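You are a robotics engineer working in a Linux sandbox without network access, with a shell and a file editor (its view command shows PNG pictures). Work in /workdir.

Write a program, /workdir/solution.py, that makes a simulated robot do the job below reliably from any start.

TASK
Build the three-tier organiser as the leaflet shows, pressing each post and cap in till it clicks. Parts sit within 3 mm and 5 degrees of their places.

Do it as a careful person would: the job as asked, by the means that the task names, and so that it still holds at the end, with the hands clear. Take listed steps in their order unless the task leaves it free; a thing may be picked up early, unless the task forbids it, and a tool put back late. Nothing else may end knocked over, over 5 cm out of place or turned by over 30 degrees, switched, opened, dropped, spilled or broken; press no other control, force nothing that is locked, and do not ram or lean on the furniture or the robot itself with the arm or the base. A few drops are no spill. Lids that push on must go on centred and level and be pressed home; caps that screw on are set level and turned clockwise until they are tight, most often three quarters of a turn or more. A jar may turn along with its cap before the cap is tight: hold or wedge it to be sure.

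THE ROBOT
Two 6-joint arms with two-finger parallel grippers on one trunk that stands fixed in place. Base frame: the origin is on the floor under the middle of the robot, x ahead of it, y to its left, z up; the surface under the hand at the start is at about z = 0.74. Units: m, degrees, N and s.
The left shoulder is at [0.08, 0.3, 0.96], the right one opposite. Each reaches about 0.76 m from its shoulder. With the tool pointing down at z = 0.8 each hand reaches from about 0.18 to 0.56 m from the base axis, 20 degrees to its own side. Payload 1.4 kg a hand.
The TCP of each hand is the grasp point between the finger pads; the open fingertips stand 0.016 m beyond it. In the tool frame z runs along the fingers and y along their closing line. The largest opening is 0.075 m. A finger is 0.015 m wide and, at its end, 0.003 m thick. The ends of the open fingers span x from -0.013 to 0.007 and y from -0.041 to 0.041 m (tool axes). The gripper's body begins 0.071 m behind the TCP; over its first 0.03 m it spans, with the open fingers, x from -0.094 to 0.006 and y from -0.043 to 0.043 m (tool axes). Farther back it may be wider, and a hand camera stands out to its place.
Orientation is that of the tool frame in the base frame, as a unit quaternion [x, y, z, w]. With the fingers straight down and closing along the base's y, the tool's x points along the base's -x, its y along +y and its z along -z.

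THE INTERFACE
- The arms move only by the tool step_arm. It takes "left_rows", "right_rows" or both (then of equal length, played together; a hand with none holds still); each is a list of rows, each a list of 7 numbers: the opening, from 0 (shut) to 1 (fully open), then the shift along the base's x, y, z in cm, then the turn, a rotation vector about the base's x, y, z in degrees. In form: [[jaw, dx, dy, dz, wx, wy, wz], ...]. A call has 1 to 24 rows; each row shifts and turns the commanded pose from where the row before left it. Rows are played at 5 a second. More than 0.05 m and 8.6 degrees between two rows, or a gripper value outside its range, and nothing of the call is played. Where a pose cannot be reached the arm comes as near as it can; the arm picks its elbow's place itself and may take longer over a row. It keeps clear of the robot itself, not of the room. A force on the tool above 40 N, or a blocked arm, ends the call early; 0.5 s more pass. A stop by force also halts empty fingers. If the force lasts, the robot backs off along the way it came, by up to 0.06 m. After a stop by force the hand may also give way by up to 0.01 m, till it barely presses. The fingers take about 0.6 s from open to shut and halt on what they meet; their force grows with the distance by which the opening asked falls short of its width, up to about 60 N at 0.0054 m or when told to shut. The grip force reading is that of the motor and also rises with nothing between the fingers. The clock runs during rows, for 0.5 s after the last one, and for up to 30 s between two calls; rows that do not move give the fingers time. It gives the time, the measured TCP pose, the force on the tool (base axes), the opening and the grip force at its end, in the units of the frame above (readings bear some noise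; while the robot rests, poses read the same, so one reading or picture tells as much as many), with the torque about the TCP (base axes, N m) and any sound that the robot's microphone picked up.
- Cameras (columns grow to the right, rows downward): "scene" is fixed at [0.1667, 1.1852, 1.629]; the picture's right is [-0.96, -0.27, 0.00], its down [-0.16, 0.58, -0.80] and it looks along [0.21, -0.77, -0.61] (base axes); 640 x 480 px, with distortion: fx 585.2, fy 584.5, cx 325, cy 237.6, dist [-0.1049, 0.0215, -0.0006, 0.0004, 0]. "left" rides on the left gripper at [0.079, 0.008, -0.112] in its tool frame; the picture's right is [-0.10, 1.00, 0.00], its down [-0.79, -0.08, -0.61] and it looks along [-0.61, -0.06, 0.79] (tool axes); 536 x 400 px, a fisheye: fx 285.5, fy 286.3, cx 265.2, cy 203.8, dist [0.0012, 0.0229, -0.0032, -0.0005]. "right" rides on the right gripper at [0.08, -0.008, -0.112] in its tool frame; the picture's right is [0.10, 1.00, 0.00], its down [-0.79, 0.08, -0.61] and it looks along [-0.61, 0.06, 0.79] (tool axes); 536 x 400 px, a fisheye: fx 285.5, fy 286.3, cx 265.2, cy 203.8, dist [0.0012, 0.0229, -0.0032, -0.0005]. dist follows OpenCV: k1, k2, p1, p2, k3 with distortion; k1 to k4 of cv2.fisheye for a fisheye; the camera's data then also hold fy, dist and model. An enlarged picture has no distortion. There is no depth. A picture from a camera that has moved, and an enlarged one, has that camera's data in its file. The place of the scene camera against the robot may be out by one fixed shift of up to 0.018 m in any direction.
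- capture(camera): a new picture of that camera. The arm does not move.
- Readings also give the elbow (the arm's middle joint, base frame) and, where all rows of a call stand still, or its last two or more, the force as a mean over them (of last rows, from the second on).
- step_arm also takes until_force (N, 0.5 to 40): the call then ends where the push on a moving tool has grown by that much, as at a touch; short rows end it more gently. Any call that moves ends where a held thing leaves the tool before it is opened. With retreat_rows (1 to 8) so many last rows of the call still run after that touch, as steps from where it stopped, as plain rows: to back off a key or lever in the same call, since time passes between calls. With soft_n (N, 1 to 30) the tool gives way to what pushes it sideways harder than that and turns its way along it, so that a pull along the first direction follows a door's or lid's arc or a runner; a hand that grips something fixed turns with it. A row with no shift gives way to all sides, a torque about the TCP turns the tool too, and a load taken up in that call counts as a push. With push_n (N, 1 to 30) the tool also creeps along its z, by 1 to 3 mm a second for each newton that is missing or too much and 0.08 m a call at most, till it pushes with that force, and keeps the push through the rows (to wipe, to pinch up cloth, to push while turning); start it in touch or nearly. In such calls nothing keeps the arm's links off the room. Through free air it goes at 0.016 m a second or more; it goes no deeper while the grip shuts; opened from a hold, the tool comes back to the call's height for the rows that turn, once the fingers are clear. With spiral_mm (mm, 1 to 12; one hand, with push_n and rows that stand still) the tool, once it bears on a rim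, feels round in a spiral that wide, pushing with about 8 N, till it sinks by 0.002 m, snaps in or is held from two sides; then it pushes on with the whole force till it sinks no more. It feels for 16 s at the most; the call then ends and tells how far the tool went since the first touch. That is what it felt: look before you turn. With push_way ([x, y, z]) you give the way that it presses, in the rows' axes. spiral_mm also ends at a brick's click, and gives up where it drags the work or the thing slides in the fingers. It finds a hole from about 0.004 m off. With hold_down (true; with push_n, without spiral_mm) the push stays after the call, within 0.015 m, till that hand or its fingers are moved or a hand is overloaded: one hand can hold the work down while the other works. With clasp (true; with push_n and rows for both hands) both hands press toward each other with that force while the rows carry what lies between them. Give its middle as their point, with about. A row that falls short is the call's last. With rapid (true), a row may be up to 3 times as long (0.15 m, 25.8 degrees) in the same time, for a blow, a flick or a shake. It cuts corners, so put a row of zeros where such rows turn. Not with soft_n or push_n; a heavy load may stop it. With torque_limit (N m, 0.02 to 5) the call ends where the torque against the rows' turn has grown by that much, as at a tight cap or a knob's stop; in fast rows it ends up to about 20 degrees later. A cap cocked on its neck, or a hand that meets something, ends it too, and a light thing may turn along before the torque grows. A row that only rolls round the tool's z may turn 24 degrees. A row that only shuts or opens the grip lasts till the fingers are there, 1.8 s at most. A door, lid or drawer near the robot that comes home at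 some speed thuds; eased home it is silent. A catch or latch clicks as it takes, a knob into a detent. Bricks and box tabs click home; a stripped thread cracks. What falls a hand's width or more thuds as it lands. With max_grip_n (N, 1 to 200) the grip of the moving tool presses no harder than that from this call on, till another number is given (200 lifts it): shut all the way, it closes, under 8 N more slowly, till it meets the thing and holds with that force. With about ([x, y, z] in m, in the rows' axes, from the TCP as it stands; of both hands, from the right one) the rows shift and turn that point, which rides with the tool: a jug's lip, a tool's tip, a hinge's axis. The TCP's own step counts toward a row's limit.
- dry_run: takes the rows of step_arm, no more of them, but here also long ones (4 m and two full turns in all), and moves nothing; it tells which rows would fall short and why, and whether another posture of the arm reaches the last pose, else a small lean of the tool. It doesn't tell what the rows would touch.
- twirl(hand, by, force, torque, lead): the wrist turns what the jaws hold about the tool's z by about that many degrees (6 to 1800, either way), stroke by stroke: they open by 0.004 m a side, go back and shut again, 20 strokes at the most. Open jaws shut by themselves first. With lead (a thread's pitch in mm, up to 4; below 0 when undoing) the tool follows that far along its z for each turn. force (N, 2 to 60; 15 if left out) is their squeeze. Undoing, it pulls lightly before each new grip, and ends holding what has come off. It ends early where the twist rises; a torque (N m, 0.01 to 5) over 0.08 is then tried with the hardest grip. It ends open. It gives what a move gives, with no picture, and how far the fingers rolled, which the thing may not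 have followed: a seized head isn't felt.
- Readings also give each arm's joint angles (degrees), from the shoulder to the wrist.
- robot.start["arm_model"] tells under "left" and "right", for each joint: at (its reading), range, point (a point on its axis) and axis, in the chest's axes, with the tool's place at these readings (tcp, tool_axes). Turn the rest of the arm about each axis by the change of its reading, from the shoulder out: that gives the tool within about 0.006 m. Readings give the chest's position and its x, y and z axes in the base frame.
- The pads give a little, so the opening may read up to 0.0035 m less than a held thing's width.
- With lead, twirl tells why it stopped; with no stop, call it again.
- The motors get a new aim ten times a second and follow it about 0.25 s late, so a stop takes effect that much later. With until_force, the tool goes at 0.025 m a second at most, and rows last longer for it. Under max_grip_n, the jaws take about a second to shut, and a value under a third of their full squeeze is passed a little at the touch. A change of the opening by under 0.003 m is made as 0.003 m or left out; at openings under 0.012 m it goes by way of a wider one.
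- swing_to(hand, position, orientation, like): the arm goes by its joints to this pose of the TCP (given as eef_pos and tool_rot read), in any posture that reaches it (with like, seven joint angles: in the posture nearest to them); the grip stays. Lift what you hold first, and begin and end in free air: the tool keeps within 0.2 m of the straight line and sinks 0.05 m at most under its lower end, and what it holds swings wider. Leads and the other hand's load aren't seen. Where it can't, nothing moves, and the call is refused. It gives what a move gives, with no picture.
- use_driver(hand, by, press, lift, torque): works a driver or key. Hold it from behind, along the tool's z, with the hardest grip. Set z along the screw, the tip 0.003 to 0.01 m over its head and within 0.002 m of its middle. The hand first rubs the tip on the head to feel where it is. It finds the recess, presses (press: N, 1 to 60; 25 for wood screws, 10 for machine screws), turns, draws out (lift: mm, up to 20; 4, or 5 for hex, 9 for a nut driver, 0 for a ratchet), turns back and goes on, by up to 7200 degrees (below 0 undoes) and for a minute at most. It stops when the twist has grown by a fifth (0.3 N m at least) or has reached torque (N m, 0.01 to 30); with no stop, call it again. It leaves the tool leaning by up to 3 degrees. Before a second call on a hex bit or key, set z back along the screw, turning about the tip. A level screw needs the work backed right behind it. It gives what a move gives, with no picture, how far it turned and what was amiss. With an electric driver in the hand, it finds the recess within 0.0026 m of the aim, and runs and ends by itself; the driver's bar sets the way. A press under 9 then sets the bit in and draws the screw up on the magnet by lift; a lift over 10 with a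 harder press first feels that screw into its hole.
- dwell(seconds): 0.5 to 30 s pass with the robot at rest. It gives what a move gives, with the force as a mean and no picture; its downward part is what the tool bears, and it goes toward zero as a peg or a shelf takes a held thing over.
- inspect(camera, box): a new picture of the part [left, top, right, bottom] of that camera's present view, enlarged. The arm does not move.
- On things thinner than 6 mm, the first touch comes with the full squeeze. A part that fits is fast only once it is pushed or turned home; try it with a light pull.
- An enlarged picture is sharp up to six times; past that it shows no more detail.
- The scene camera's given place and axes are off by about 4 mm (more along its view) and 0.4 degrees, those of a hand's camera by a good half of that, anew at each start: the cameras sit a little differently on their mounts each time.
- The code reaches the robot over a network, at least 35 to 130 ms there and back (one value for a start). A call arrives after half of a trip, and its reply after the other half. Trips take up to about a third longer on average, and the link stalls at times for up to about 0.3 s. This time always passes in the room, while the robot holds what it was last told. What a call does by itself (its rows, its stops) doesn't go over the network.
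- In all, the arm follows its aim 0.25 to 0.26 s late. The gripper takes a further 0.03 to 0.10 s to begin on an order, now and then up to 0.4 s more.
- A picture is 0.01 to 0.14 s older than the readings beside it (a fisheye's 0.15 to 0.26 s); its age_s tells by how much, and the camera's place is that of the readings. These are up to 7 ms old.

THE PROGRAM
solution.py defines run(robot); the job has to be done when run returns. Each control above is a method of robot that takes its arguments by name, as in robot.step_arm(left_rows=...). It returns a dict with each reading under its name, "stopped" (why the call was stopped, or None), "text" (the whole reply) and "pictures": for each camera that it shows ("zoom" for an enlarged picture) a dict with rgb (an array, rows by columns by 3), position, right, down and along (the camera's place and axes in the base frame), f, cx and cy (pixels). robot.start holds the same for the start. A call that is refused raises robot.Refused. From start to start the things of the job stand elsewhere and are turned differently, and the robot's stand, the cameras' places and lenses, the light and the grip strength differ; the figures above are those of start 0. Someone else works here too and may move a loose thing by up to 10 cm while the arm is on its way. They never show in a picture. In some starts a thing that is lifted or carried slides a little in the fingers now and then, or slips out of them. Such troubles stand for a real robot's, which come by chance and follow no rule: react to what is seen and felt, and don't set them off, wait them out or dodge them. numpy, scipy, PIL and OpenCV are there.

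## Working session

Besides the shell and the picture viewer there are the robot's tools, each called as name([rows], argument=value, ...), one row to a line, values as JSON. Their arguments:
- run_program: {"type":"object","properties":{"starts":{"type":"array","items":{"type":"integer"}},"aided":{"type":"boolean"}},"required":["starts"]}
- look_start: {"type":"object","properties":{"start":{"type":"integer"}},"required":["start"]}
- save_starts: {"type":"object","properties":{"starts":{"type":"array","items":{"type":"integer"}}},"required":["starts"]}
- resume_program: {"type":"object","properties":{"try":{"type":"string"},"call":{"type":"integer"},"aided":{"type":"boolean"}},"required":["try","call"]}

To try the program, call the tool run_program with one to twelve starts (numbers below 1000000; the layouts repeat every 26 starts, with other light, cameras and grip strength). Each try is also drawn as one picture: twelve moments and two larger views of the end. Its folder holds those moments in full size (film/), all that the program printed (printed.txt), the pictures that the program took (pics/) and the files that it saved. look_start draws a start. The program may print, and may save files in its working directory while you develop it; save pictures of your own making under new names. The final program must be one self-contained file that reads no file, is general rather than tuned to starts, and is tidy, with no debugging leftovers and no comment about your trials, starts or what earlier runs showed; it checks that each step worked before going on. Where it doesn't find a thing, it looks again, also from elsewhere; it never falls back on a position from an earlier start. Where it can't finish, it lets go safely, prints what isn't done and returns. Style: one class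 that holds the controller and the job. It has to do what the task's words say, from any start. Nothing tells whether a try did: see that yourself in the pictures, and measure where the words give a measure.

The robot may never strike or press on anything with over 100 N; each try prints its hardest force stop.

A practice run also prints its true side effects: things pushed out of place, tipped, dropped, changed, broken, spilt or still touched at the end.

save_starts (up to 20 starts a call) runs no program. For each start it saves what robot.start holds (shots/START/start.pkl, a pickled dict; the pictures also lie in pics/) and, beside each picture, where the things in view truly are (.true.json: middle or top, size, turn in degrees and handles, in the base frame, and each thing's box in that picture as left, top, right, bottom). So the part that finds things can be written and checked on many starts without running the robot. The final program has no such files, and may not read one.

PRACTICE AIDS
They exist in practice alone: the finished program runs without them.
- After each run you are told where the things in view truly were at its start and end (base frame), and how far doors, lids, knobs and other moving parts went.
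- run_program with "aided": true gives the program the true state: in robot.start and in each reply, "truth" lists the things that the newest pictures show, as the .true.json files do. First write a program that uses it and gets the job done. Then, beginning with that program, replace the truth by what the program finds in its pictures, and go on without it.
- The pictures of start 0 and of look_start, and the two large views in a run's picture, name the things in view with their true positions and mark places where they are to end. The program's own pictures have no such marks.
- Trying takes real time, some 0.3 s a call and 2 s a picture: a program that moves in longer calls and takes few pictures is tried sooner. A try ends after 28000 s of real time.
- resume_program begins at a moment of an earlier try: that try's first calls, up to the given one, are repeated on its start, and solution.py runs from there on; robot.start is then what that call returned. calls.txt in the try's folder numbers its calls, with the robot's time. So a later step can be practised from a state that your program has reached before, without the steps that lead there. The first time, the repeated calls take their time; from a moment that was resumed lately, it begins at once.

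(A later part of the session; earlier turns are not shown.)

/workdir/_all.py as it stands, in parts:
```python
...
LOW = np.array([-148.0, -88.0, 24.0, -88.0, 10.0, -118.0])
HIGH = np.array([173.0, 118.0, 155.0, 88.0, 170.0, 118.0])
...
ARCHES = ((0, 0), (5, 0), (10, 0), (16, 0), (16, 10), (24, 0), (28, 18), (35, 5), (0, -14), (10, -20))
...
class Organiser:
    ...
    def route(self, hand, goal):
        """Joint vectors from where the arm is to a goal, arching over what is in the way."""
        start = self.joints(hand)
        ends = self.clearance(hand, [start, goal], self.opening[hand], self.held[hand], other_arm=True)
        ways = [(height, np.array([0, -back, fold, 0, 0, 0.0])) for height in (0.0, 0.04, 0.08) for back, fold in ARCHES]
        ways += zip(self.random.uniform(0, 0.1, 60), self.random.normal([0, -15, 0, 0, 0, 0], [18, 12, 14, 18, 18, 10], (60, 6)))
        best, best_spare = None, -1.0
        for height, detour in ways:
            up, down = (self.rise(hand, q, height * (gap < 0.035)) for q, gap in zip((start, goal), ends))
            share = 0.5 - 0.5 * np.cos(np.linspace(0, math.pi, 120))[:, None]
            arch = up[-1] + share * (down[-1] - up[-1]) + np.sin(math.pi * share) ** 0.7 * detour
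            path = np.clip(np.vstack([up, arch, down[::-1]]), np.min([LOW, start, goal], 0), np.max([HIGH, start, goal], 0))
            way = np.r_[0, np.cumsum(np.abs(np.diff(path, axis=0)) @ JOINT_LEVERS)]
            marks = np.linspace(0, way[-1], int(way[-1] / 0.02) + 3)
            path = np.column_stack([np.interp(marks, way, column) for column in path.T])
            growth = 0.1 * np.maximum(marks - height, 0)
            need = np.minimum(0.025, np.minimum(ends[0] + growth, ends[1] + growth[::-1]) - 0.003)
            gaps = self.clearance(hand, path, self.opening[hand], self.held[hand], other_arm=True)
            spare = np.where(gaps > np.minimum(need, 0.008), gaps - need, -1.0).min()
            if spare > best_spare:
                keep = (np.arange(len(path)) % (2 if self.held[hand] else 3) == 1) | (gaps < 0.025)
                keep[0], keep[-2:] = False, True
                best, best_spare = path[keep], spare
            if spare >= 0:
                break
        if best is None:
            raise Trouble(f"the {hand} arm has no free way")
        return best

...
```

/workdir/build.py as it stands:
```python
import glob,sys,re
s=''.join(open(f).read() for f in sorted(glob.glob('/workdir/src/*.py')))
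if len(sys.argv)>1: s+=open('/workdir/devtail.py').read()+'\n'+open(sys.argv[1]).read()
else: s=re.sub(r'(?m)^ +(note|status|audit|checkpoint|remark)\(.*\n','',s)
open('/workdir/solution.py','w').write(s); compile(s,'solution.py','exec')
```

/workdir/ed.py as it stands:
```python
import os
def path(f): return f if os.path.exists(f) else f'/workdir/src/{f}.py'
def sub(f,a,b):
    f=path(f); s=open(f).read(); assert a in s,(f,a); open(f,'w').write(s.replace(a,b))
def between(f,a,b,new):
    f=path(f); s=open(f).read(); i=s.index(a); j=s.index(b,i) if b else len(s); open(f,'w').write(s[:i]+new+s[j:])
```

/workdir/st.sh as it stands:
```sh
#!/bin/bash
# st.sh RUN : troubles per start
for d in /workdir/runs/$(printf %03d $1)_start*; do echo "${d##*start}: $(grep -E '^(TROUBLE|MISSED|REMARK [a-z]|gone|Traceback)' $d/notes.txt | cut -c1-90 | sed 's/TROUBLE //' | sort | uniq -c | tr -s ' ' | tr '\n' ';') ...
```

```bash
cd /workdir && python3 - <<'E'
from ed import *
sub('h_move','''        ways = [(height, np.array([0, -back, fold, 0, 0, 0.0])) for height in (0.0, 0.04, 0.08) for back, fold in ARCHES]
        ways += zip(self.random.uniform(0, 0.1, 60), self.random.normal([0, -15, 0, 0, 0, 0], [18, 12, 14, 18, 18, 10], (60, 6)))
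        best, best_spare = None, -1.0
''','''        ways = [(height, np.array([0, -back, fold, 0, 0, 0])) for height in (0.0, 0.04, 0.08) for back, fold in ARCHES]
        ways += zip(self.random.uniform(0, 0.1, 60),
                    self.random.normal([0, -15, 0, 0, 0, 0], [18, 12, 14, 18, 18, 10], (60, 6)))
        limits = np.min([LOW, start, goal], 0), np.max([HIGH, start, goal], 0)
        best, best_spare = None, -1.0
''')
sub('h_move','''np.vstack([up, arch, down[::-1]]), np.min([LOW, start, goal], 0), np.max([HIGH, start, goal], 0))''','''np.vstack([up, arch, down[::-1]]), *limits)''')
E
cat x/full.py; python3 build.py x/full.py; rm -f resume.txt; sed -n 120,400p src/g_see.py
```

```text
def run(robot):
    o,_=begin(robot); t=time.time()
    try: o.run()
    except BaseException: note(traceback.format_exc()); raise
    finally: print('real',round(o.robot.wait),round(time.time()-t),'troubles',open('notes.txt').read().count('TROUBLE'),'missed',open('notes.txt').read().count('MISSED'))
                    return False
                note("REMARK recalibrating", hand)
                self.calibration.loosen_arm(hand, 0.5)
                if not self.calibration.observe(hand, q, tray.kind, fit):
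                    return False
        self.sightings[hand] += 1
        tray.pose, tray.doubtful = self.camera(hand) @ fit.pose, False
        return True

    def look_for_trays(self, hand, view, maps):
        for kind in TRAYS:
            if any(part.kind == kind for part in self.built) or any(t and t.kind == kind for t in self.held.values()):
                continue
            known = self.thing(kind)
            if known:
                known.pose = self.calibration.tray(kind)
                if self.shown_share(hand, view, known) < 0.4 or self.sight_tray(hand, view, known, 0.01):
                    continue
            top = self.top_tray() if known is self.base and self.built else kind
            chart = Chart(view, self.camera(hand), TABLE + 0.015 + SEAT_HEIGHT.get(top, 0.0) * (top != kind))
            for _, x, y, yaw in chart.matches(chart.draw(maps[top]), kind, 0.3, 2, 0.07):
                tray = known or Thing(kind, None)
                before, tray.pose = tray.pose, tray_on_table(kind, x, y, yaw)
                if known:
                    tray.pose = tray_on_table(kind, x, y, yaw_of(before) + wrap(yaw - yaw_of(before), 180))
                else:
                    self.calibration.place_tray(kind, tray.pose)
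                if self.sight_tray(hand, view, tray, 0.014):
                    if not known:
                        self.add(tray)
                    break
                tray.pose = before

    def look_for_holders(self, hand, view, maps):
        """The holes give a holder's place up to their pitch; its ends settle the rest."""
        camera = self.camera(hand)
        chart = Chart(view, camera, TABLE + 0.018)
        layer = chart.draw(np.maximum(maps["holder"], 0.6 * (1 - maps["bare"])))
        posts = cv2.morphologyEx(np.uint8(maps["cream"] > 0.5), cv2.MORPH_OPEN, np.ones((5, 5)))
        clear = view.without(cv2.dilate(posts, np.ones((3, 3))))
        patch = np.array([(x, y, 0) for x in (0.008, 0.014, 0.02) for y in (-0.018, -0.012, 0.012, 0.018)])

        def ends(pose):
            return sum(side * (2 * layer - chart.seen)[Chart.cells(apply(pose, end * (0.14 * X - side * patch)))].mean()
                       for end in (-1, 1) for side in (-1, 1))

        for _, x, y, yaw in chart.matches(layer, "holder", 0.3, 3, 0.13):
            holder = Thing("holder", resting_pose("holder", "upright", x, y, yaw))
            known = next((t for t in self.all("holder") if np.linalg.norm(t.middle - holder.middle) < 0.16), None)
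            if self.shown_share(hand, view, holder, known) < 0.5 or self.coverage(hand, view, maps["holder"], holder,
                                                                                 known)[0] < 0.15:
                continue

            def fitted(pose, reach):
                return Fit(clear, holder.shape, inverse(camera) @ pose, resting_prior(pose, 0.02, 6, 0.003), reach,
                           TINTS["holder"], self.in_the_way(hand, known))

            fit = max((fitted(holder.pose @ frame(None, slide * X), 0.012) for slide in (0, -0.016, 0.016)),
                      key=lambda f: f.score)
            pose = max((camera @ fit.pose @ frame(None, i * HOLDER_PITCH * X) for i in range(-2, 3)), key=ends)
            fit = fitted(pose, 0.005)
            holder.pose = camera @ fit.pose
            bare, share = self.coverage(hand, view, maps["bare"], holder, known)
            if fit.score > 0.45 and fit.count > 45 and ends(pose) > 1.0 and bare < 0.15 and share > 0.5:
                self.locate(hand, known or self.add(holder), fit.pose)

    def coverage(self, hand, view, layer, thing, twin=None):
        """Mean of a colour map over what the picture shows of a thing, and the share that it shows."""
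        into = inverse(self.camera(hand))
        mask = silhouette(view, thing.shape, into @ thing.pose)
        middle = view.project(apply(into, thing.middle))
        if len(rows) < 12 or not view.shows(middle, 8)[0]:
            return 0.0, 0.0
        pick = self.random.choice(len(rows), min(len(rows), 200), replace=False)
        rows, columns = rows[pick], columns[pick]
        points = view.rays(np.column_stack([columns, rows])) * (np.linalg.norm(apply(into, thing.middle)) - 0.012)
        shown = view.usable[rows, columns] > 0
        for shape, pose in self.in_the_way(hand, thing, twin):
            shown &= ~shape.hides(inverse(pose)[:3, 3], apply(inverse(pose), points), 0.002)
        return (float(layer[rows[shown], columns[shown]].mean()) if shown.any() else 0.0), float(shown.mean())

    def look_for_standing_posts(self, hand, view, maps):
        camera = self.camera(hand)
        for holder in self.all("holder"):
            for hole in sorted(apply(holder.pose, HOLDER_HOLES), key=lambda p: np.linalg.norm(p - camera[:3, 3])):
                if any(t.kind in POST_LENGTH and np.linalg.norm(t.pose[:2, 3] - hole[:2]) < 0.02 for t in self.things):
                    continue
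                post = Thing("long", frame(None, hole - PEG * Z))
                cream, share = self.coverage(hand, view, maps["cream"], post)
                if cream > 0.6 and share > 0.6:
                    fit = Fit(view, post.shape, inverse(camera) @ post.pose, spread([0.003, 0.003, 0.002], 1.5),
                              0.005, TINTS["cream"], self.in_the_way(hand))
                    if fit.score > 0.45:
                        self.add(self.locate(hand, post, fit.pose))

    def identify(self, hand, view, guesses):
        """The small part, among guessed ones, that fits an enlarged picture best."""
        camera, others = self.camera(hand), self.in_the_way(hand)
        maps = self.colours(hand, view)
        best, best_score = None, 0.0
        for guess in guesses if maps else ():
            fit = fit_part(view, guess.shape, inverse(camera) @ guess.pose,
                           resting_prior(guess.pose, 0.01, 12, 0.001), 0.012, others, 1)
            self.locate(hand, guess, fit.pose)
            cream, share = self.coverage(hand, view, maps["cream"], guess)
            score = fit.score if cream > 0.4 and share > 0.6 and fit.count > 20 else 0.0
            if score > best_score:
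                best, best_score = guess, score
        return best if best_score > 0.5 else None

    def look_for_loose_parts(self, hand, view, maps):
        camera = self.camera(hand)
        cream = maps["cream"].copy()
        for thing in self.things:
            if thing.kind in LENGTH or thing.kind == "cream":
                cream[silhouette(view, thing.shape, inverse(camera) @ thing.pose, 0.004)] = 0
        chart = Chart(view, camera, TABLE + 0.012)
        layer = chart.draw(cream)
        for kind in ("short", "cap"):
            for _, x, y, yaw in chart.matches(layer, kind, 0.55, 6, 0.02 if kind == "cap" else 0.028):
                cell = Chart.cells(np.array([x, y]))
                if layer[cell] < 0.3 or self.clutter[cell] < 0 or math.hypot(*(camera[:2, 3] - [x, y])) > 0.36:
                    continue
                guesses = likenesses(kind, x, y, yaw)
                close = self.zoom(hand, apply(guesses[0].pose, [0 * Z, LENGTH[guesses[0].kind] * Z]), 0.028)
                part = close and self.identify(hand, close, guesses)
                if part and all(np.linalg.norm(t.middle - part.middle) > 0.015 for t in self.things):
                    self.add(part)
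                    layer *= 1 - chart.draw(silhouette(view, part.shape, inverse(camera) @ part.pose, 0.005))

    def look(self, hand):
        """Updates the picture of the table from where the hand is."""
        view = self.capture(hand)
        maps = self.colours(hand, view)
        if not maps:
            return
        self.look_for_trays(hand, view, maps)
        if self.sightings[hand] < 2:
            return
        for thing in [t for t in self.things if t is not self.base]:
            if thing.kind in TRAYS:
                thing.pose = self.calibration.tray(thing.kind)
            elif thing.sighting:
                thing.pose = self.calibration.camera(*thing.sighting[:2]) @ thing.sighting[2]
            bare, share = self.coverage(hand, view, maps["bare"], thing)
            if bare > 0.75 and share > 0.7 and thing.kind != "holder":
                note("gone", thing.kind, thing.middle)
                self.forget(thing)
        self.look_for_holders(hand, view, maps)
        self.look_for_standing_posts(hand, view, maps)
        self.look_for_loose_parts(hand, view, maps)
        chart = Chart(view, self.camera(hand), TABLE)
        self.white += chart.draw(maps["white"])
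        self.bare += chart.draw(np.maximum(maps["bare"], maps["cream"] * (1 - maps["white"])))
        for tray in (thing for thing in self.things if thing.kind in TRAYS):
            self.white *= site_gap(tray.pose, Chart.points(TABLE).reshape(-1, 3)).reshape(Chart.SIZE) > 0.012
        blocked = np.uint8((self.white > 0.5 + 2 * self.bare) & (Chart.points(TABLE)[..., 0] > 0.58))
        blocked = cv2.morphologyEx(cv2.morphologyEx(blocked, cv2.MORPH_OPEN, np.ones((3, 3))),
                                   cv2.MORPH_CLOSE, np.ones((15, 15)))
        self.clutter = Chart.CELL * (cv2.distanceTransform(1 - blocked, cv2.DIST_L2, 3)
                                     - cv2.distanceTransform(blocked, cv2.DIST_L2, 3))

    def survey(self):
        """Looks over the whole table with each hand in turn."""
        for hand in HANDS[::-1]:
            self.park(OTHER[hand])
            self.set_opening(hand, 0.03)
            measured = self.find_fingers(hand)
            for outlook in OUTLOOKS:
                self.travel(hand, outlook)
                measured = measured or self.find_fingers(hand)
                self.look(hand)

    def missing(self):
        """The kinds of part of which fewer are known than are still needed."""
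        needed = {kind: (1 if kind in TRAYS else 4) - sum(part.kind == kind for part in self.built) for kind in NAMES}
        return [kind for kind in NAMES if sum(not thing.doubtful for thing in self.all(kind)) < needed[kind]]

    def best_outlook(self, hand, interest):
        """A posture from which the hand's camera sees much that is of interest: worth, joints, spots seen."""
        q = self.random.uniform([-50, -15, 45, 0, 55, -100], [65, 50, 125, 0, 125, 100], (300, 6))
        q[:, 3] = 180 - q[:, 1] - q[:, 2] - self.random.uniform(-35, 30, len(q))
        height = self.calibration.tools(hand, q)[:, 2, 3] - TABLE
        q = q[(joint_room(q) > 3) & (height > 0.1) & (height < 0.3)]
        options, lens = [(0.0, None, None)], self.lens[hand]
        for posture in q[self.clearance(hand, q, 0.02) > 0.035]:
            camera = self.calibration.camera(hand, posture)
            points, eye = apply(inverse(camera), SPOTS), camera[:3, 3]
            seen = lens.shows(lens.project(points), 25) & (points[:, 2] > 0.05)
            seen &= np.linalg.norm(SPOTS[:, :2] - eye[:2], axis=1) < min(0.3, 1.1 * (eye[2] - TABLE))
            for shape, pose in [(gripper_shape(0.02), self.calibration.tools(hand, posture)[0])] + [
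                    (tray.shape, tray.pose) for tray in self.all("cream") if not tray.doubtful]:
                seen[seen] = ~shape.hides(apply(inverse(pose), eye), apply(inverse(pose), SPOTS[seen]), 0.004)
            options.append((interest @ seen, posture, seen))
        return max(options, key=lambda option: option[0])

    def search(self, looks):
        """Looks from new places, first near where things were last seen, until nothing is missing."""
        interest = np.where(np.abs(SPOTS[:, 0] - 0.47) < 0.25, 0.05, 0.015)
        for place in self.last_seen:
            interest = interest + np.exp(-(np.linalg.norm((SPOTS - place)[:, :2], axis=1) / 0.12) ** 2)
        for _ in range(looks):
            if not self.missing():
                break
            (_, posture, seen), hand = max(((self.best_outlook(hand, interest), hand) for hand in HANDS),
                                           key=lambda option: option[0][0])
            note("search", self.missing(), hand, posture)
            if posture is not None:
                interest = interest * np.where(seen, 0.25, 1.0)
                self.park(OTHER[hand])
                self.set_opening(hand, 0.02)
                self.travel(hand, posture)
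                self.look(hand)
        self.last_seen = self.last_seen if self.missing() else []
```

run_program(starts=[73,72,67,104,107,108,110,112,113,114,117,120])

```text
start 73: the program ran to its end; ended at 1235 s after 826 calls; force stops 0; side effects: none; picture: runs/032_start73/film.png
truly, at the start (base frame, m): small cream tray middle [0.699, 0.043, 0.759], turned 54.0 degrees; small green tray middle [0.692, 0.301, 0.755], turned -126.0 degrees; small blue tray middle [0.694, -0.294, 0.755], turned -103.0 degrees; long post middle [0.451, 0.24, 0.8], turned -101.0 degrees; long post middle [0.442, 0.193, 0.8], turned -101.0 degrees; long post middle [0.433, 0.146, 0.8], turned -101.0 degrees; long post middle [0.423, 0.099, 0.8], turned -101.0 degrees; short post middle [0.502, 0.041, 0.75], turned -8.0 degrees; short post middle [0.506, -0.119, 0.75], turned 179.0 degrees; short post middle [0.539, -0.055, 0.75], turned -125.0 degrees; short post middle [0.499, -0.523, 0.75], turned -123.0 degrees; post cap middle [0.54, 0.33, 0.753], turned -8.0 degrees; post cap middle [0.463, 0.448, 0.753], turned 0.0 degrees; post cap middle [0.414, -0.499, 0.753], turned -124.0 degrees; post cap middle [0.391, -0.443, 0.753], turned -134.0 degrees; post holder middle [0.446, 0.216, 0.75], turned -101.0 degrees
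truly, at the end (base frame, m): small cream tray middle [0.463, -0.041, 0.759], turned 90.0 degrees; small green tray middle [0.463, -0.042, 0.873], turned 90.0 degrees; small blue tray middle [0.463, -0.042, 0.958], turned -90.0 degrees; long post middle [0.408, 0.047, 0.817], turned 42.0 degrees; long post middle [0.518, 0.047, 0.817], turned 52.0 degrees; long post middle [0.517, -0.129, 0.817], turned -147.0 degrees; long post middle [0.407, -0.129, 0.817], turned -137.0 degrees; short post middle [0.519, 0.046, 0.915], turned 171.0 degrees; short post middle [0.408, -0.129, 0.915], turned 173.0 degrees; short post middle [0.409, 0.047, 0.915], turned -159.0 degrees; short post middle [0.518, -0.13, 0.915], turned 124.0 degrees; post cap middle [0.519, 0.046, 0.975], turned -37.0 degrees; post cap middle [0.409, 0.047, 0.975], turned -55.0 degrees; post cap middle [0.517, -0.13, 0.975], turned -81.0 degrees; post cap middle [0.407, -0.129, 0.975], turned -81.0 degrees; post holder middle [0.48, -0.32, 0.75], turned -90.0 degrees
The organiser is built; all posts and caps clicked.
real 1533 1946 troubles 5 missed 0

start 72: the program ran to its end; ended at 1059 s after 673 calls; force stops 0; side effects: none; picture: runs/032_start72/film.png
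truly, at the start (base frame, m): small cream tray middle [0.654, 0.056, 0.759], turned 19.0 degrees; small green tray middle [0.631, 0.337, 0.755], turned -16.0 degrees; small blue tray middle [0.743, -0.253, 0.755], turned 2.0 degrees; long post middle [0.464, 0.281, 0.8], turned -90.0 degrees; long post middle [0.464, 0.233, 0.8], turned -90.0 degrees; long post middle [0.464, 0.185, 0.8], turned -90.0 degrees; long post middle [0.463, 0.137, 0.8], turned -90.0 degrees; short post middle [0.391, -0.248, 0.749], turned -109.0 degrees; short post middle [0.626, -0.108, 0.75], turned -65.0 degrees; short post middle [0.432, -0.325, 0.75], turned 93.0 degrees; short post middle [0.388, -0.406, 0.75], turned -135.0 degrees; post cap middle [0.484, 0.475, 0.753], turned 39.0 degrees; post cap middle [0.396, 0.283, 0.753], turned -178.0 degrees; post cap middle [0.402, -0.31, 0.753], turned 107.0 degrees; post cap middle [0.562, -0.492, 0.753], turned -57.0 degrees; post holder middle [0.48, -0.27, 0.75], turned -90.0 degrees
truly, at the end (base frame, m): small cream tray middle [0.447, 0.005, 0.759], turned -90.0 degrees; small green tray middle [0.447, 0.004, 0.873], turned -90.0 degrees; small blue tray middle [0.448, 0.004, 0.958], turned 90.0 degrees; long post middle [0.391, 0.092, 0.817], turned 54.0 degrees; long post middle [0.501, 0.093, 0.817], turned 65.0 degrees; long post middle [0.393, -0.084, 0.817], turned 28.0 degrees; long post middle [0.503, -0.083, 0.817], turned -145.0 degrees; short post middle [0.393, -0.084, 0.915], turned 121.0 degrees; short post middle [0.392, 0.092, 0.915], turned -122.0 degrees; short post middle [0.502, 0.093, 0.915], turned -35.0 degrees; short post middle [0.503, -0.083, 0.915], turned -84.0 degrees; post cap middle [0.392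, 0.092, 0.975], turned -7.0 degrees; post cap middle [0.502, 0.092, 0.975], turned 165.0 degrees; post cap middle [0.393, -0.084, 0.975], turned 134.0 degrees; post cap middle [0.503, -0.084, 0.975], turned -12.0 degrees; post holder middle [0.48, -0.27, 0.75], turned -90.0 degrees
The organiser is built; all posts and caps clicked.
real 1330 1817 troubles 0 missed 0

start 67: the program ran to its end; ended at 1134 s after 704 calls; force stops 0; side effects: none; picture: runs/032_start67/film.png
truly, at the start (base frame, m): small cream tray middle [0.637, -0.141, 0.759], turned -53.0 degrees; small green tray middle [0.557, 0.322, 0.755], turned -44.0 degrees; small blue tray middle [0.613, -0.472, 0.755], turned -118.0 degrees; long post middle [0.366, 0.211, 0.8], turned -85.0 degrees; long post middle [0.37, 0.163, 0.8], turned -85.0 degrees; long post middle [0.374, 0.115, 0.8], turned -85.0 degrees; long post middle [0.378, 0.067, 0.8], turned -85.0 degrees; short post middle [0.493, -0.208, 0.75], turned -93.0 degrees; short post middle [0.439, -0.6, 0.75], turned 104.0 degrees; short post middle [0.288, -0.202, 0.75], turned -104.0 degrees; short post middle [0.415, -0.181, 0.75], turned -169.0 degrees; post cap middle [0.461, 0.001, 0.753], turned -90.0 degrees; post cap middle [0.411, -0.11, 0.753], turned -23.0 degrees; post cap middle [0.369, -0.623, 0.753], turned -129.0 degrees; post cap middle [0.304, -0.35, 0.753], turned -48.0 degrees; post holder middle [0.38, -0.42, 0.75], turned -90.0 degrees
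truly, at the end (base frame, m): small cream tray middle [0.394, -0.043, 0.759], turned 0.0 degrees; small green tray middle [0.395, -0.043, 0.873], turned 0.0 degrees; small blue tray middle [0.395, -0.043, 0.958], turned 180.0 degrees; long post middle [0.306, -0.098, 0.817], turned -104.0 degrees; long post middle [0.482, 0.011, 0.817], turned -74.0 degrees; long post middle [0.482, -0.098, 0.817], turned 40.0 degrees; long post middle [0.306, 0.012, 0.817], turned -58.0 degrees; short post middle [0.307, 0.012, 0.915], turned -9.0 degrees; short post middle [0.483, 0.012, 0.915], turned 108.0 degrees; short post middle [0.483, -0.098, 0.915], turned -66.0 degrees; short post middle [0.307, -0.098, 0.915], turned -90.0 degrees; post cap middle [0.307, 0.012, 0.975], turned -72.0 degrees; post cap middle [0.307, -0.098, 0.975], turned -5.0 degrees; post cap middle [0.483, -0.099, 0.975], turned -56.0 degrees; post cap middle [0.483, 0.011, 0.975], turned -74.0 degrees; post holder middle [0.38, -0.42, 0.75], turned -90.0 degrees
The organiser is built; all posts and caps clicked.
real 1369 1890 troubles 0 missed 0

start 104: the program ran to its end; ended at 896 s after 594 calls; force stops 0; side effects: none; picture: runs/032_start104/film.png
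truly, at the start (base frame, m): small cream tray middle [0.497, 0.05, 0.759], turned 158.0 degrees; small green tray middle [0.535, 0.417, 0.755], turned 152.0 degrees; small blue tray middle [0.47, -0.404, 0.755], turned 102.0 degrees; long post middle [0.35, 0.343, 0.8], turned -95.0 degrees; long post middle [0.345, 0.296, 0.8], turned -95.0 degrees; long post middle [0.341, 0.248, 0.8], turned -95.0 degrees; long post middle [0.336, 0.2, 0.8], turned -95.0 degrees; short post middle [0.305, 0.056, 0.75], turned -153.0 degrees; short post middle [0.271, -0.247, 0.75], turned -72.0 degrees; short post middle [0.589, -0.145, 0.75], turned 130.0 degrees; short post middle [0.601, -0.213, 0.75], turned -145.0 degrees; post cap middle [0.257, 0.312, 0.753], turned 23.0 degrees; post cap middle [0.358, 0.52, 0.753], turned 9.0 degrees; post cap middle [0.441, -0.09, 0.753], turned 114.0 degrees; post cap middle [0.253, -0.353, 0.753], turned 129.0 degrees; post holder middle [0.33, -0.27, 0.75], turned -90.0 degrees
truly, at the end (base frame, m): small cream tray middle [0.335, 0.016, 0.759], turned 75.0 degrees; small green tray middle [0.335, 0.016, 0.873], turned 75.0 degrees; small blue tray middle [0.335, 0.016, 0.958], turned -105.0 degrees; long post middle [0.411, 0.087, 0.817], turned 50.0 degrees; long post middle [0.258, -0.054, 0.817], turned -137.0 degrees; long post middle [0.364, -0.083, 0.817], turned -110.0 degrees; long post middle [0.305, 0.116, 0.817], turned -119.0 degrees; short post middle [0.305, 0.116, 0.915], turned 21.0 degrees; short post middle [0.411, 0.087, 0.915], turned -140.0 degrees; short post middle [0.259, -0.054, 0.915], turned -45.0 degrees; short post middle [0.365, -0.083, 0.915], turned -84.0 degrees; post cap middle [0.412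, 0.086, 0.975], turned -19.0 degrees; post cap middle [0.305, 0.115, 0.975], turned -60.0 degrees; post cap middle [0.259, -0.054, 0.975], turned 135.0 degrees; post cap middle [0.365, -0.084, 0.975], turned 76.0 degrees; post holder middle [0.348, 0.319, 0.75], turned -95.0 degrees
The organiser is built; all posts and caps clicked.
real 1170 1543 troubles 0 missed 0

start 107: the program ran to its end; ended at 1172 s after 728 calls; force stops 0; side effects: none; picture: runs/032_start107/film.png
truly, at the start (base frame, m): small cream tray middle [0.653, -0.05, 0.759], turned 116.0 degrees; small green tray middle [0.62, 0.377, 0.755], turned 113.0 degrees; small blue tray middle [0.667, -0.438, 0.755], turned 10.0 degrees; long post middle [0.454, 0.266, 0.8], turned -86.0 degrees; long post middle [0.457, 0.218, 0.8], turned -86.0 degrees; long post middle [0.46, 0.17, 0.8], turned -86.0 degrees; long post middle [0.463, 0.122, 0.8], turned -86.0 degrees; short post middle [0.348, 0.07, 0.75], turned 7.0 degrees; short post middle [0.472, -0.024, 0.75], turned -132.0 degrees; short post middle [0.385, -0.112, 0.75], turned -38.0 degrees; short post middle [0.575, -0.29, 0.75], turned 91.0 degrees; post cap middle [0.438, 0.499, 0.753], turned 19.0 degrees; post cap middle [0.383, 0.245, 0.753], turned 93.0 degrees; post cap middle [0.511, -0.088, 0.753], turned 105.0 degrees; post cap middle [0.568, -0.213, 0.753], turned 119.0 degrees; post holder middle [0.43, -0.32, 0.75], turned -90.0 degrees
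truly, at the end (base frame, m): small cream tray middle [0.42, -0.027, 0.759], turned 92.0 degrees; small green tray middle [0.42, -0.027, 0.873], turned 92.0 degrees; small blue tray middle [0.419, -0.027, 0.958], turned 92.0 degrees; long post middle [0.362, 0.06, 0.817], turned 51.0 degrees; long post middle [0.472, 0.063, 0.817], turned 61.0 degrees; long post middle [0.367, -0.116, 0.817], turned -104.0 degrees; long post middle [0.477, -0.113, 0.817], turned -76.0 degrees; short post middle [0.367, -0.116, 0.915], turned -72.0 degrees; short post middle [0.472, 0.062, 0.915], turned 52.0 degrees; short post middle [0.362, 0.06, 0.915], turned -129.0 degrees; short post middle [0.477, -0.113, 0.915], turned -80.0 degrees; post cap middle [0.362, 0.059, 0.975], turned -44.0 degrees; post cap middle [0.472, 0.062, 0.975], turned 77.0 degrees; post cap middle [0.367, -0.117, 0.975], turned 105.0 degrees; post cap middle [0.476, -0.114, 0.975], turned 129.0 degrees; post holder middle [0.43, -0.32, 0.75], turned -90.0 degrees
The organiser is built; all posts and caps clicked.
real 1423 1827 troubles 1 missed 0

start 108: the program ran to its end; ended at 932 s after 600 calls; force stops 0; side effects: none; picture: runs/032_start108/film.png
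truly, at the start (base frame, m): small cream tray middle [0.468, -0.133, 0.759], turned -86.0 degrees; small green tray middle [0.602, 0.223, 0.755], turned 78.0 degrees; small blue tray middle [0.58, -0.354, 0.755], turned -19.0 degrees; long post middle [0.38, 0.241, 0.8], turned -83.0 degrees; long post middle [0.386, 0.193, 0.8], turned -83.0 degrees; long post middle [0.392, 0.146, 0.8], turned -83.0 degrees; long post middle [0.398, 0.098, 0.8], turned -83.0 degrees; short post middle [0.323, -0.582, 0.75], turned 69.0 degrees; short post middle [0.457, -0.61, 0.75], turned 54.0 degrees; short post middle [0.635, -0.146, 0.75], turned -165.0 degrees; short post middle [0.434, -0.347, 0.75], turned 82.0 degrees; post cap middle [0.471, 0.321, 0.753], turned 98.0 degrees; post cap middle [0.589, -0.023, 0.753], turned 58.0 degrees; post cap middle [0.312, -0.356, 0.753], turned -105.0 degrees; post cap middle [0.31, -0.509, 0.753], turned -47.0 degrees; post holder middle [0.383, 0.217, 0.75], turned -83.0 degrees
truly, at the end (base frame, m): small cream tray middle [0.397, -0.047, 0.759], turned -90.0 degrees; small green tray middle [0.397, -0.048, 0.873], turned 90.0 degrees; small blue tray middle [0.397, -0.047, 0.958], turned 90.0 degrees; long post middle [0.343, 0.041, 0.817], turned 78.0 degrees; long post middle [0.453, 0.04, 0.817], turned -83.0 degrees; long post middle [0.342, -0.135, 0.817], turned -129.0 degrees; long post middle [0.452, -0.136, 0.817], turned 43.0 degrees; short post middle [0.453, 0.04, 0.915], turned 171.0 degrees; short post middle [0.342, -0.135, 0.915], turned 135.0 degrees; short post middle [0.343, 0.041, 0.915], turned -10.0 degrees; short post middle [0.452, -0.136, 0.915], turned 138.0 degrees; post cap middle [0.342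, 0.041, 0.975], turned 54.0 degrees; post cap middle [0.452, 0.04, 0.975], turned 60.0 degrees; post cap middle [0.452, -0.136, 0.975], turned -133.0 degrees; post cap middle [0.342, -0.135, 0.975], turned 15.0 degrees; post holder middle [0.38, -0.42, 0.75], turned -90.0 degrees
The organiser is built; all posts and caps clicked.
real 1155 1489 troubles 0 missed 0

start 110: the program ran to its end; ended at 1057 s after 710 calls; force stops 0; side effects: none; picture: runs/032_start110/film.png
truly, at the start (base frame, m): small cream tray middle [0.681, 0.01, 0.759], turned 161.0 degrees; small green tray middle [0.572, 0.272, 0.755], turned 88.0 degrees; small blue tray middle [0.585, -0.43, 0.755], turned -94.0 degrees; long post middle [0.353, 0.253, 0.8], turned -85.0 degrees; long post middle [0.357, 0.205, 0.8], turned -85.0 degrees; long post middle [0.361, 0.157, 0.8], turned -85.0 degrees; long post middle [0.364, 0.109, 0.8], turned -85.0 degrees; short post middle [0.42, -0.152, 0.75], turned -5.0 degrees; short post middle [0.372, -0.539, 0.75], turned 89.0 degrees; short post middle [0.541, -0.159, 0.75], turned -11.0 degrees; short post middle [0.49, 0.003, 0.75], turned 127.0 degrees; post cap middle [0.479, 0.413, 0.753], turned 3.0 degrees; post cap middle [0.451, 0.274, 0.753], turned -143.0 degrees; post cap middle [0.501, -0.286, 0.753], turned 58.0 degrees; post cap middle [0.398, 0.009, 0.753], turned 139.0 degrees; post holder middle [0.355, 0.229, 0.75], turned -85.0 degrees
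truly, at the end (base frame, m): small cream tray middle [0.398, -0.045, 0.759], turned 91.0 degrees; small green tray middle [0.398, -0.046, 0.873], turned 91.0 degrees; small blue tray middle [0.398, -0.046, 0.958], turned -89.0 degrees; long post middle [0.343, 0.042, 0.817], turned 67.0 degrees; long post middle [0.453, 0.043, 0.817], turned 68.0 degrees; long post middle [0.344, -0.134, 0.817], turned -93.0 degrees; long post middle [0.454, -0.133, 0.817], turned -122.0 degrees; short post middle [0.342, 0.042, 0.915], turned 118.0 degrees; short post middle [0.452, 0.043, 0.915], turned -180.0 degrees; short post middle [0.454, -0.133, 0.915], turned -180.0 degrees; short post middle [0.344, -0.134, 0.915], turned 121.0 degrees; post cap middle [0.342, 0.041, 0.975], turned -60.0 degrees; post cap middle [0.452, 0.042, 0.975], turned -168.0 degrees; post cap middle [0.344, -0.135, 0.975], turned 86.0 degrees; post cap middle [0.454, -0.134, 0.975], turned 122.0 degrees; post holder middle [0.38, -0.32, 0.75], turned -90.0 degrees
The organiser is built; all posts and caps clicked.
real 1314 1730 troubles 0 missed 1

start 112: the program ran to its end; ended at 963 s after 631 calls; force stops 0; side effects: none; picture: runs/032_start112/film.png
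truly, at the start (base frame, m): small cream tray middle [0.532, -0.05, 0.759], turned -69.0 degrees; small green tray middle [0.489, 0.3, 0.755], turned -84.0 degrees; small blue tray middle [0.529, -0.485, 0.755], turned 39.0 degrees; long post middle [0.29, 0.24, 0.8], turned -93.0 degrees; long post middle [0.287, 0.192, 0.8], turned -93.0 degrees; long post middle [0.285, 0.144, 0.8], turned -93.0 degrees; long post middle [0.282, 0.096, 0.8], turned -93.0 degrees; short post middle [0.366, -0.028, 0.75], turned -4.0 degrees; short post middle [0.262, -0.321, 0.75], turned -101.0 degrees; short post middle [0.346, -0.16, 0.75], turned -119.0 degrees; short post middle [0.257, -0.406, 0.75], turned 98.0 degrees; post cap middle [0.364, 0.267, 0.753], turned 18.0 degrees; post cap middle [0.294, 0.039, 0.753], turned -20.0 degrees; post cap middle [0.375, -0.554, 0.753], turned 85.0 degrees; post cap middle [0.281, -0.596, 0.753], turned 154.0 degrees; post holder middle [0.289, 0.216, 0.75], turned -93.0 degrees
truly, at the end (base frame, m): small cream tray middle [0.387, -0.05, 0.759], turned 44.0 degrees; small green tray middle [0.387, -0.05, 0.873], turned -136.0 degrees; small blue tray middle [0.387, -0.05, 0.958], turned 44.0 degrees; long post middle [0.411, 0.051, 0.817], turned 87.0 degrees; long post middle [0.285, -0.072, 0.817], turned -102.0 degrees; long post middle [0.488, -0.027, 0.817], turned 77.0 degrees; long post middle [0.362, -0.15, 0.817], turned -76.0 degrees; short post middle [0.362, -0.151, 0.915], turned 179.0 degrees; short post middle [0.286, -0.072, 0.915], turned 43.0 degrees; short post middle [0.412, 0.051, 0.915], turned 170.0 degrees; short post middle [0.488, -0.028, 0.915], turned -91.0 degrees; post cap middle [0.412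, 0.051, 0.975], turned -18.0 degrees; post cap middle [0.286, -0.071, 0.975], turned -31.0 degrees; post cap middle [0.489, -0.028, 0.975], turned 156.0 degrees; post cap middle [0.363, -0.15, 0.975], turned -126.0 degrees; post holder middle [0.33, -0.37, 0.75], turned -90.0 degrees
The organiser is built; all posts and caps clicked.
real 1252 1637 troubles 0 missed 0

start 113: the program ran to its end; ended at 1016 s after 675 calls; force stops 0; side effects: none; picture: runs/032_start113/film.png
truly, at the start (base frame, m): small cream tray middle [0.573, -0.047, 0.759], turned 111.0 degrees; small green tray middle [0.59, 0.2, 0.755], turned -88.0 degrees; small blue tray middle [0.679, -0.309, 0.755], turned 90.0 degrees; long post middle [0.412, 0.218, 0.8], turned -86.0 degrees; long post middle [0.416, 0.17, 0.8], turned -86.0 degrees; long post middle [0.419, 0.122, 0.8], turned -86.0 degrees; long post middle [0.423, 0.074, 0.8], turned -86.0 degrees; short post middle [0.381, -0.021, 0.75], turned 63.0 degrees; short post middle [0.396, -0.574, 0.75], turned -32.0 degrees; short post middle [0.571, -0.281, 0.75], turned 78.0 degrees; short post middle [0.545, -0.44, 0.75], turned 172.0 degrees; post cap middle [0.6, 0.361, 0.753], turned -67.0 degrees; post cap middle [0.491, 0.206, 0.753], turned 100.0 degrees; post cap middle [0.56, -0.201, 0.753], turned 3.0 degrees; post cap middle [0.36, -0.316, 0.753], turned 24.0 degrees; post holder middle [0.414, 0.194, 0.75], turned -86.0 degrees
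truly, at the end (base frame, m): small cream tray middle [0.419, -0.059, 0.759], turned -90.0 degrees; small green tray middle [0.419, -0.059, 0.873], turned -90.0 degrees; small blue tray middle [0.419, -0.059, 0.958], turned 90.0 degrees; long post middle [0.364, 0.029, 0.817], turned 67.0 degrees; long post middle [0.474, 0.03, 0.817], turned 67.0 degrees; long post middle [0.475, -0.146, 0.817], turned 38.0 degrees; long post middle [0.365, -0.147, 0.817], turned -84.0 degrees; short post middle [0.474, -0.147, 0.915], turned 81.0 degrees; short post middle [0.364, -0.147, 0.915], turned -71.0 degrees; short post middle [0.363, 0.029, 0.915], turned 154.0 degrees; short post middle [0.473, 0.029, 0.915], turned -27.0 degrees; post cap middle [0.363, 0.029, 0.975], turned -121.0 degrees; post cap middle [0.473, 0.029, 0.975], turned 72.0 degrees; post cap middle [0.474, -0.147, 0.975], turned 10.0 degrees; post cap middle [0.364, -0.147, 0.975], turned 51.0 degrees; post holder middle [0.43, -0.32, 0.75], turned -90.0 degrees
The organiser is built; all posts and caps clicked.
real 1286 1657 troubles 0 missed 0

start 114: the program ran to its end; ended at 1239 s after 751 calls; force stops 0; side effects: none; picture: runs/032_start114/film.png
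truly, at the start (base frame, m): small cream tray middle [0.616, -0.111, 0.759], turned -15.0 degrees; small green tray middle [0.525, 0.224, 0.755], turned 88.0 degrees; small blue tray middle [0.75, -0.341, 0.755], turned -167.0 degrees; long post middle [0.343, 0.288, 0.8], turned -78.0 degrees; long post middle [0.353, 0.241, 0.8], turned -78.0 degrees; long post middle [0.363, 0.194, 0.8], turned -78.0 degrees; long post middle [0.373, 0.148, 0.8], turned -78.0 degrees; short post middle [0.381, -0.101, 0.75], turned 161.0 degrees; short post middle [0.636, -0.27, 0.75], turned 60.0 degrees; short post middle [0.299, -0.127, 0.75], turned 72.0 degrees; short post middle [0.315, -0.358, 0.75], turned -165.0 degrees; post cap middle [0.463, -0.056, 0.753], turned -79.0 degrees; post cap middle [0.424, 0.274, 0.753], turned -174.0 degrees; post cap middle [0.371, -0.565, 0.753], turned 145.0 degrees; post cap middle [0.507, -0.255, 0.753], turned 64.0 degrees; post holder middle [0.348, 0.265, 0.75], turned -78.0 degrees
truly, at the end (base frame, m): small cream tray middle [0.352, -0.002, 0.759], turned 90.0 degrees; small green tray middle [0.352, -0.002, 0.873], turned 90.0 degrees; small blue tray middle [0.353, -0.001, 0.958], turned -90.0 degrees; long post middle [0.297, 0.086, 0.817], turned 75.0 degrees; long post middle [0.298, -0.09, 0.817], turned -60.0 degrees; long post middle [0.408, -0.09, 0.817], turned -86.0 degrees; long post middle [0.407, 0.086, 0.817], turned -76.0 degrees; short post middle [0.297, 0.086, 0.915], turned -90.0 degrees; short post middle [0.297, -0.09, 0.915], turned -18.0 degrees; short post middle [0.407, -0.09, 0.915], turned -27.0 degrees; short post middle [0.407, 0.086, 0.915], turned -150.0 degrees; post cap middle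 [0.297, -0.089, 0.975], turned -70.0 degrees; post cap middle [0.298, 0.087, 0.975], turned 150.0 degrees; post cap middle [0.408, 0.087, 0.975], turned -134.0 degrees; post cap middle [0.407, -0.089, 0.975], turned 81.0 degrees; post holder middle [0.369, -0.389, 0.75], turned -71.0 degrees
The organiser is built; all posts and caps clicked.
real 1481 2088 troubles 2 missed 1

start 117: the program ran to its end; ended at 890 s after 616 calls; force stops 0; side effects: none; picture: runs/032_start117/film.png
truly, at the start (base frame, m): small cream tray middle [0.502, -0.032, 0.759], turned -106.0 degrees; small green tray middle [0.535, 0.256, 0.755], turned -144.0 degrees; small blue tray middle [0.565, -0.406, 0.755], turned 155.0 degrees; long post middle [0.338, 0.205, 0.8], turned -89.0 degrees; long post middle [0.339, 0.157, 0.8], turned -89.0 degrees; long post middle [0.34, 0.109, 0.8], turned -89.0 degrees; long post middle [0.341, 0.061, 0.8], turned -89.0 degrees; short post middle [0.339, -0.03, 0.75], turned -34.0 degrees; short post middle [0.528, -0.199, 0.75], turned 49.0 degrees; short post middle [0.336, -0.595, 0.75], turned -10.0 degrees; short post middle [0.343, -0.179, 0.75], turned -16.0 degrees; post cap middle [0.412, 0.495, 0.753], turned 29.0 degrees; post cap middle [0.353, 0.371, 0.753], turned -73.0 degrees; post cap middle [0.669, -0.15, 0.753], turned -91.0 degrees; post cap middle [0.431, -0.634, 0.753], turned 45.0 degrees; post holder middle [0.338, 0.181, 0.75], turned -89.0 degrees
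truly, at the end (base frame, m): small cream tray middle [0.424, -0.017, 0.759], turned -135.0 degrees; small green tray middle [0.425, -0.017, 0.873], turned -135.0 degrees; small blue tray middle [0.424, -0.017, 0.958], turned -135.0 degrees; long post middle [0.448, 0.084, 0.817], turned 82.0 degrees; long post middle [0.401, -0.118, 0.817], turned 57.0 degrees; long post middle [0.526, 0.006, 0.817], turned 119.0 degrees; long post middle [0.323, -0.04, 0.817], turned 85.0 degrees; short post middle [0.448, 0.084, 0.915], turned -91.0 degrees; short post middle [0.401, -0.118, 0.915], turned -80.0 degrees; short post middle [0.324, -0.04, 0.915], turned -59.0 degrees; short post middle [0.526, 0.006, 0.915], turned 81.0 degrees; post cap middle [0.448, 0.084, 0.975], turned -26.0 degrees; post cap middle [0.323, -0.04, 0.975], turned -144.0 degrees; post cap middle [0.525, 0.006, 0.975], turned -73.0 degrees; post cap middle [0.401, -0.118, 0.975], turned 108.0 degrees; post holder middle [0.38, -0.37, 0.75], turned -90.0 degrees
The organiser is built; all posts and caps clicked.
real 1153 1502 troubles 1 missed 0

start 120: the program ran to its end; ended at 1026 s after 652 calls; force stops 0; side effects: none; picture: runs/032_start120/film.png
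truly, at the start (base frame, m): small cream tray middle [0.499, -0.094, 0.759], turned -88.0 degrees; small green tray middle [0.597, 0.297, 0.755], turned -10.0 degrees; small blue tray middle [0.607, -0.405, 0.755], turned -162.0 degrees; long post middle [0.346, 0.292, 0.8], turned -92.0 degrees; long post middle [0.344, 0.244, 0.8], turned -92.0 degrees; long post middle [0.342, 0.196, 0.8], turned -92.0 degrees; long post middle [0.341, 0.148, 0.8], turned -92.0 degrees; short post middle [0.659, -0.121, 0.75], turned 58.0 degrees; short post middle [0.341, -0.013, 0.75], turned -119.0 degrees; short post middle [0.525, -0.274, 0.75], turned -7.0 degrees; short post middle [0.36, -0.157, 0.75], turned 71.0 degrees; post cap middle [0.552, 0.184, 0.753], turned -135.0 degrees; post cap middle [0.465, 0.09, 0.753], turned 128.0 degrees; post cap middle [0.316, -0.253, 0.753], turned -145.0 degrees; post cap middle [0.499, -0.532, 0.753], turned -17.0 degrees; post holder middle [0.345, 0.268, 0.75], turned -92.0 degrees
truly, at the end (base frame, m): small cream tray middle [0.382, -0.003, 0.759], turned -91.0 degrees; small green tray middle [0.382, -0.003, 0.873], turned -91.0 degrees; small blue tray middle [0.382, -0.003, 0.958], turned -90.0 degrees; long post middle [0.438, 0.085, 0.817], turned 69.0 degrees; long post middle [0.436, -0.091, 0.817], turned 42.0 degrees; long post middle [0.326, -0.09, 0.817], turned -101.0 degrees; long post middle [0.328, 0.086, 0.817], turned -111.0 degrees; short post middle [0.438, 0.084, 0.915], turned -73.0 degrees; short post middle [0.328, 0.086, 0.915], turned 179.0 degrees; short post middle [0.326, -0.09, 0.915], turned -64.0 degrees; short post middle [0.436, -0.092, 0.915], turned -86.0 degrees; post cap middle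 [0.437, 0.084, 0.975], turned -145.0 degrees; post cap middle [0.327, 0.085, 0.975], turned 110.0 degrees; post cap middle [0.436, -0.092, 0.975], turned 176.0 degrees; post cap middle [0.326, -0.091, 0.975], turned 51.0 degrees; post holder middle [0.38, -0.37, 0.75], turned -90.0 degrees
The organiser is built; all posts and caps clicked.
real 1273 1645 troubles 0 missed 0
```

```bash
cd /workdir && rm -rf old/src_032 && cp -r src old/src_032 && python3 build.py && cp solution.py old/final_032.py && ./st.sh 32 2>&1 | cut -c1-220 | head -60; grep -h -E "REMARK|JAMMED" runs/032_start*/notes.txt | cut -c1-160 | sed 's/REMARK [0-9]* //' | sort | uniq -c | sort -rn | head -20
```

```text
104:  searches 0 moves 16
107:  1 the left arm was held up (stopped in row 18 (left hand): the held thing left the t; searches 1 moves 20
108:  searches 0 moves 16
110:  1 MISSED; searches 0 moves 19
112:  searches 0 moves 17
113:  searches 0 moves 18
114:  1 MISSED; 1 the organiser is not where it was; 1 there is no way to take a short post; searches 2 moves 21
117:  1 the short post is not where it was; searches 1 moves 17
120:  searches 0 moves 18
67:  searches 0 moves 20
72:  searches 0 moves 18
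73:  1 the left arm was held up (stopped in row 7 (left hand): the held thing left the to; 1 the right arm cannot follow that line; 3 there is no way to take a green tray; searches 4 moves 25
      1 stopped in row 7 (left hand): the held thing left the tool; the commanded pose is now the measured one
      1 stopped in row 18 (left hand): the held thing left the tool; the commanded pose is now the measured one
```

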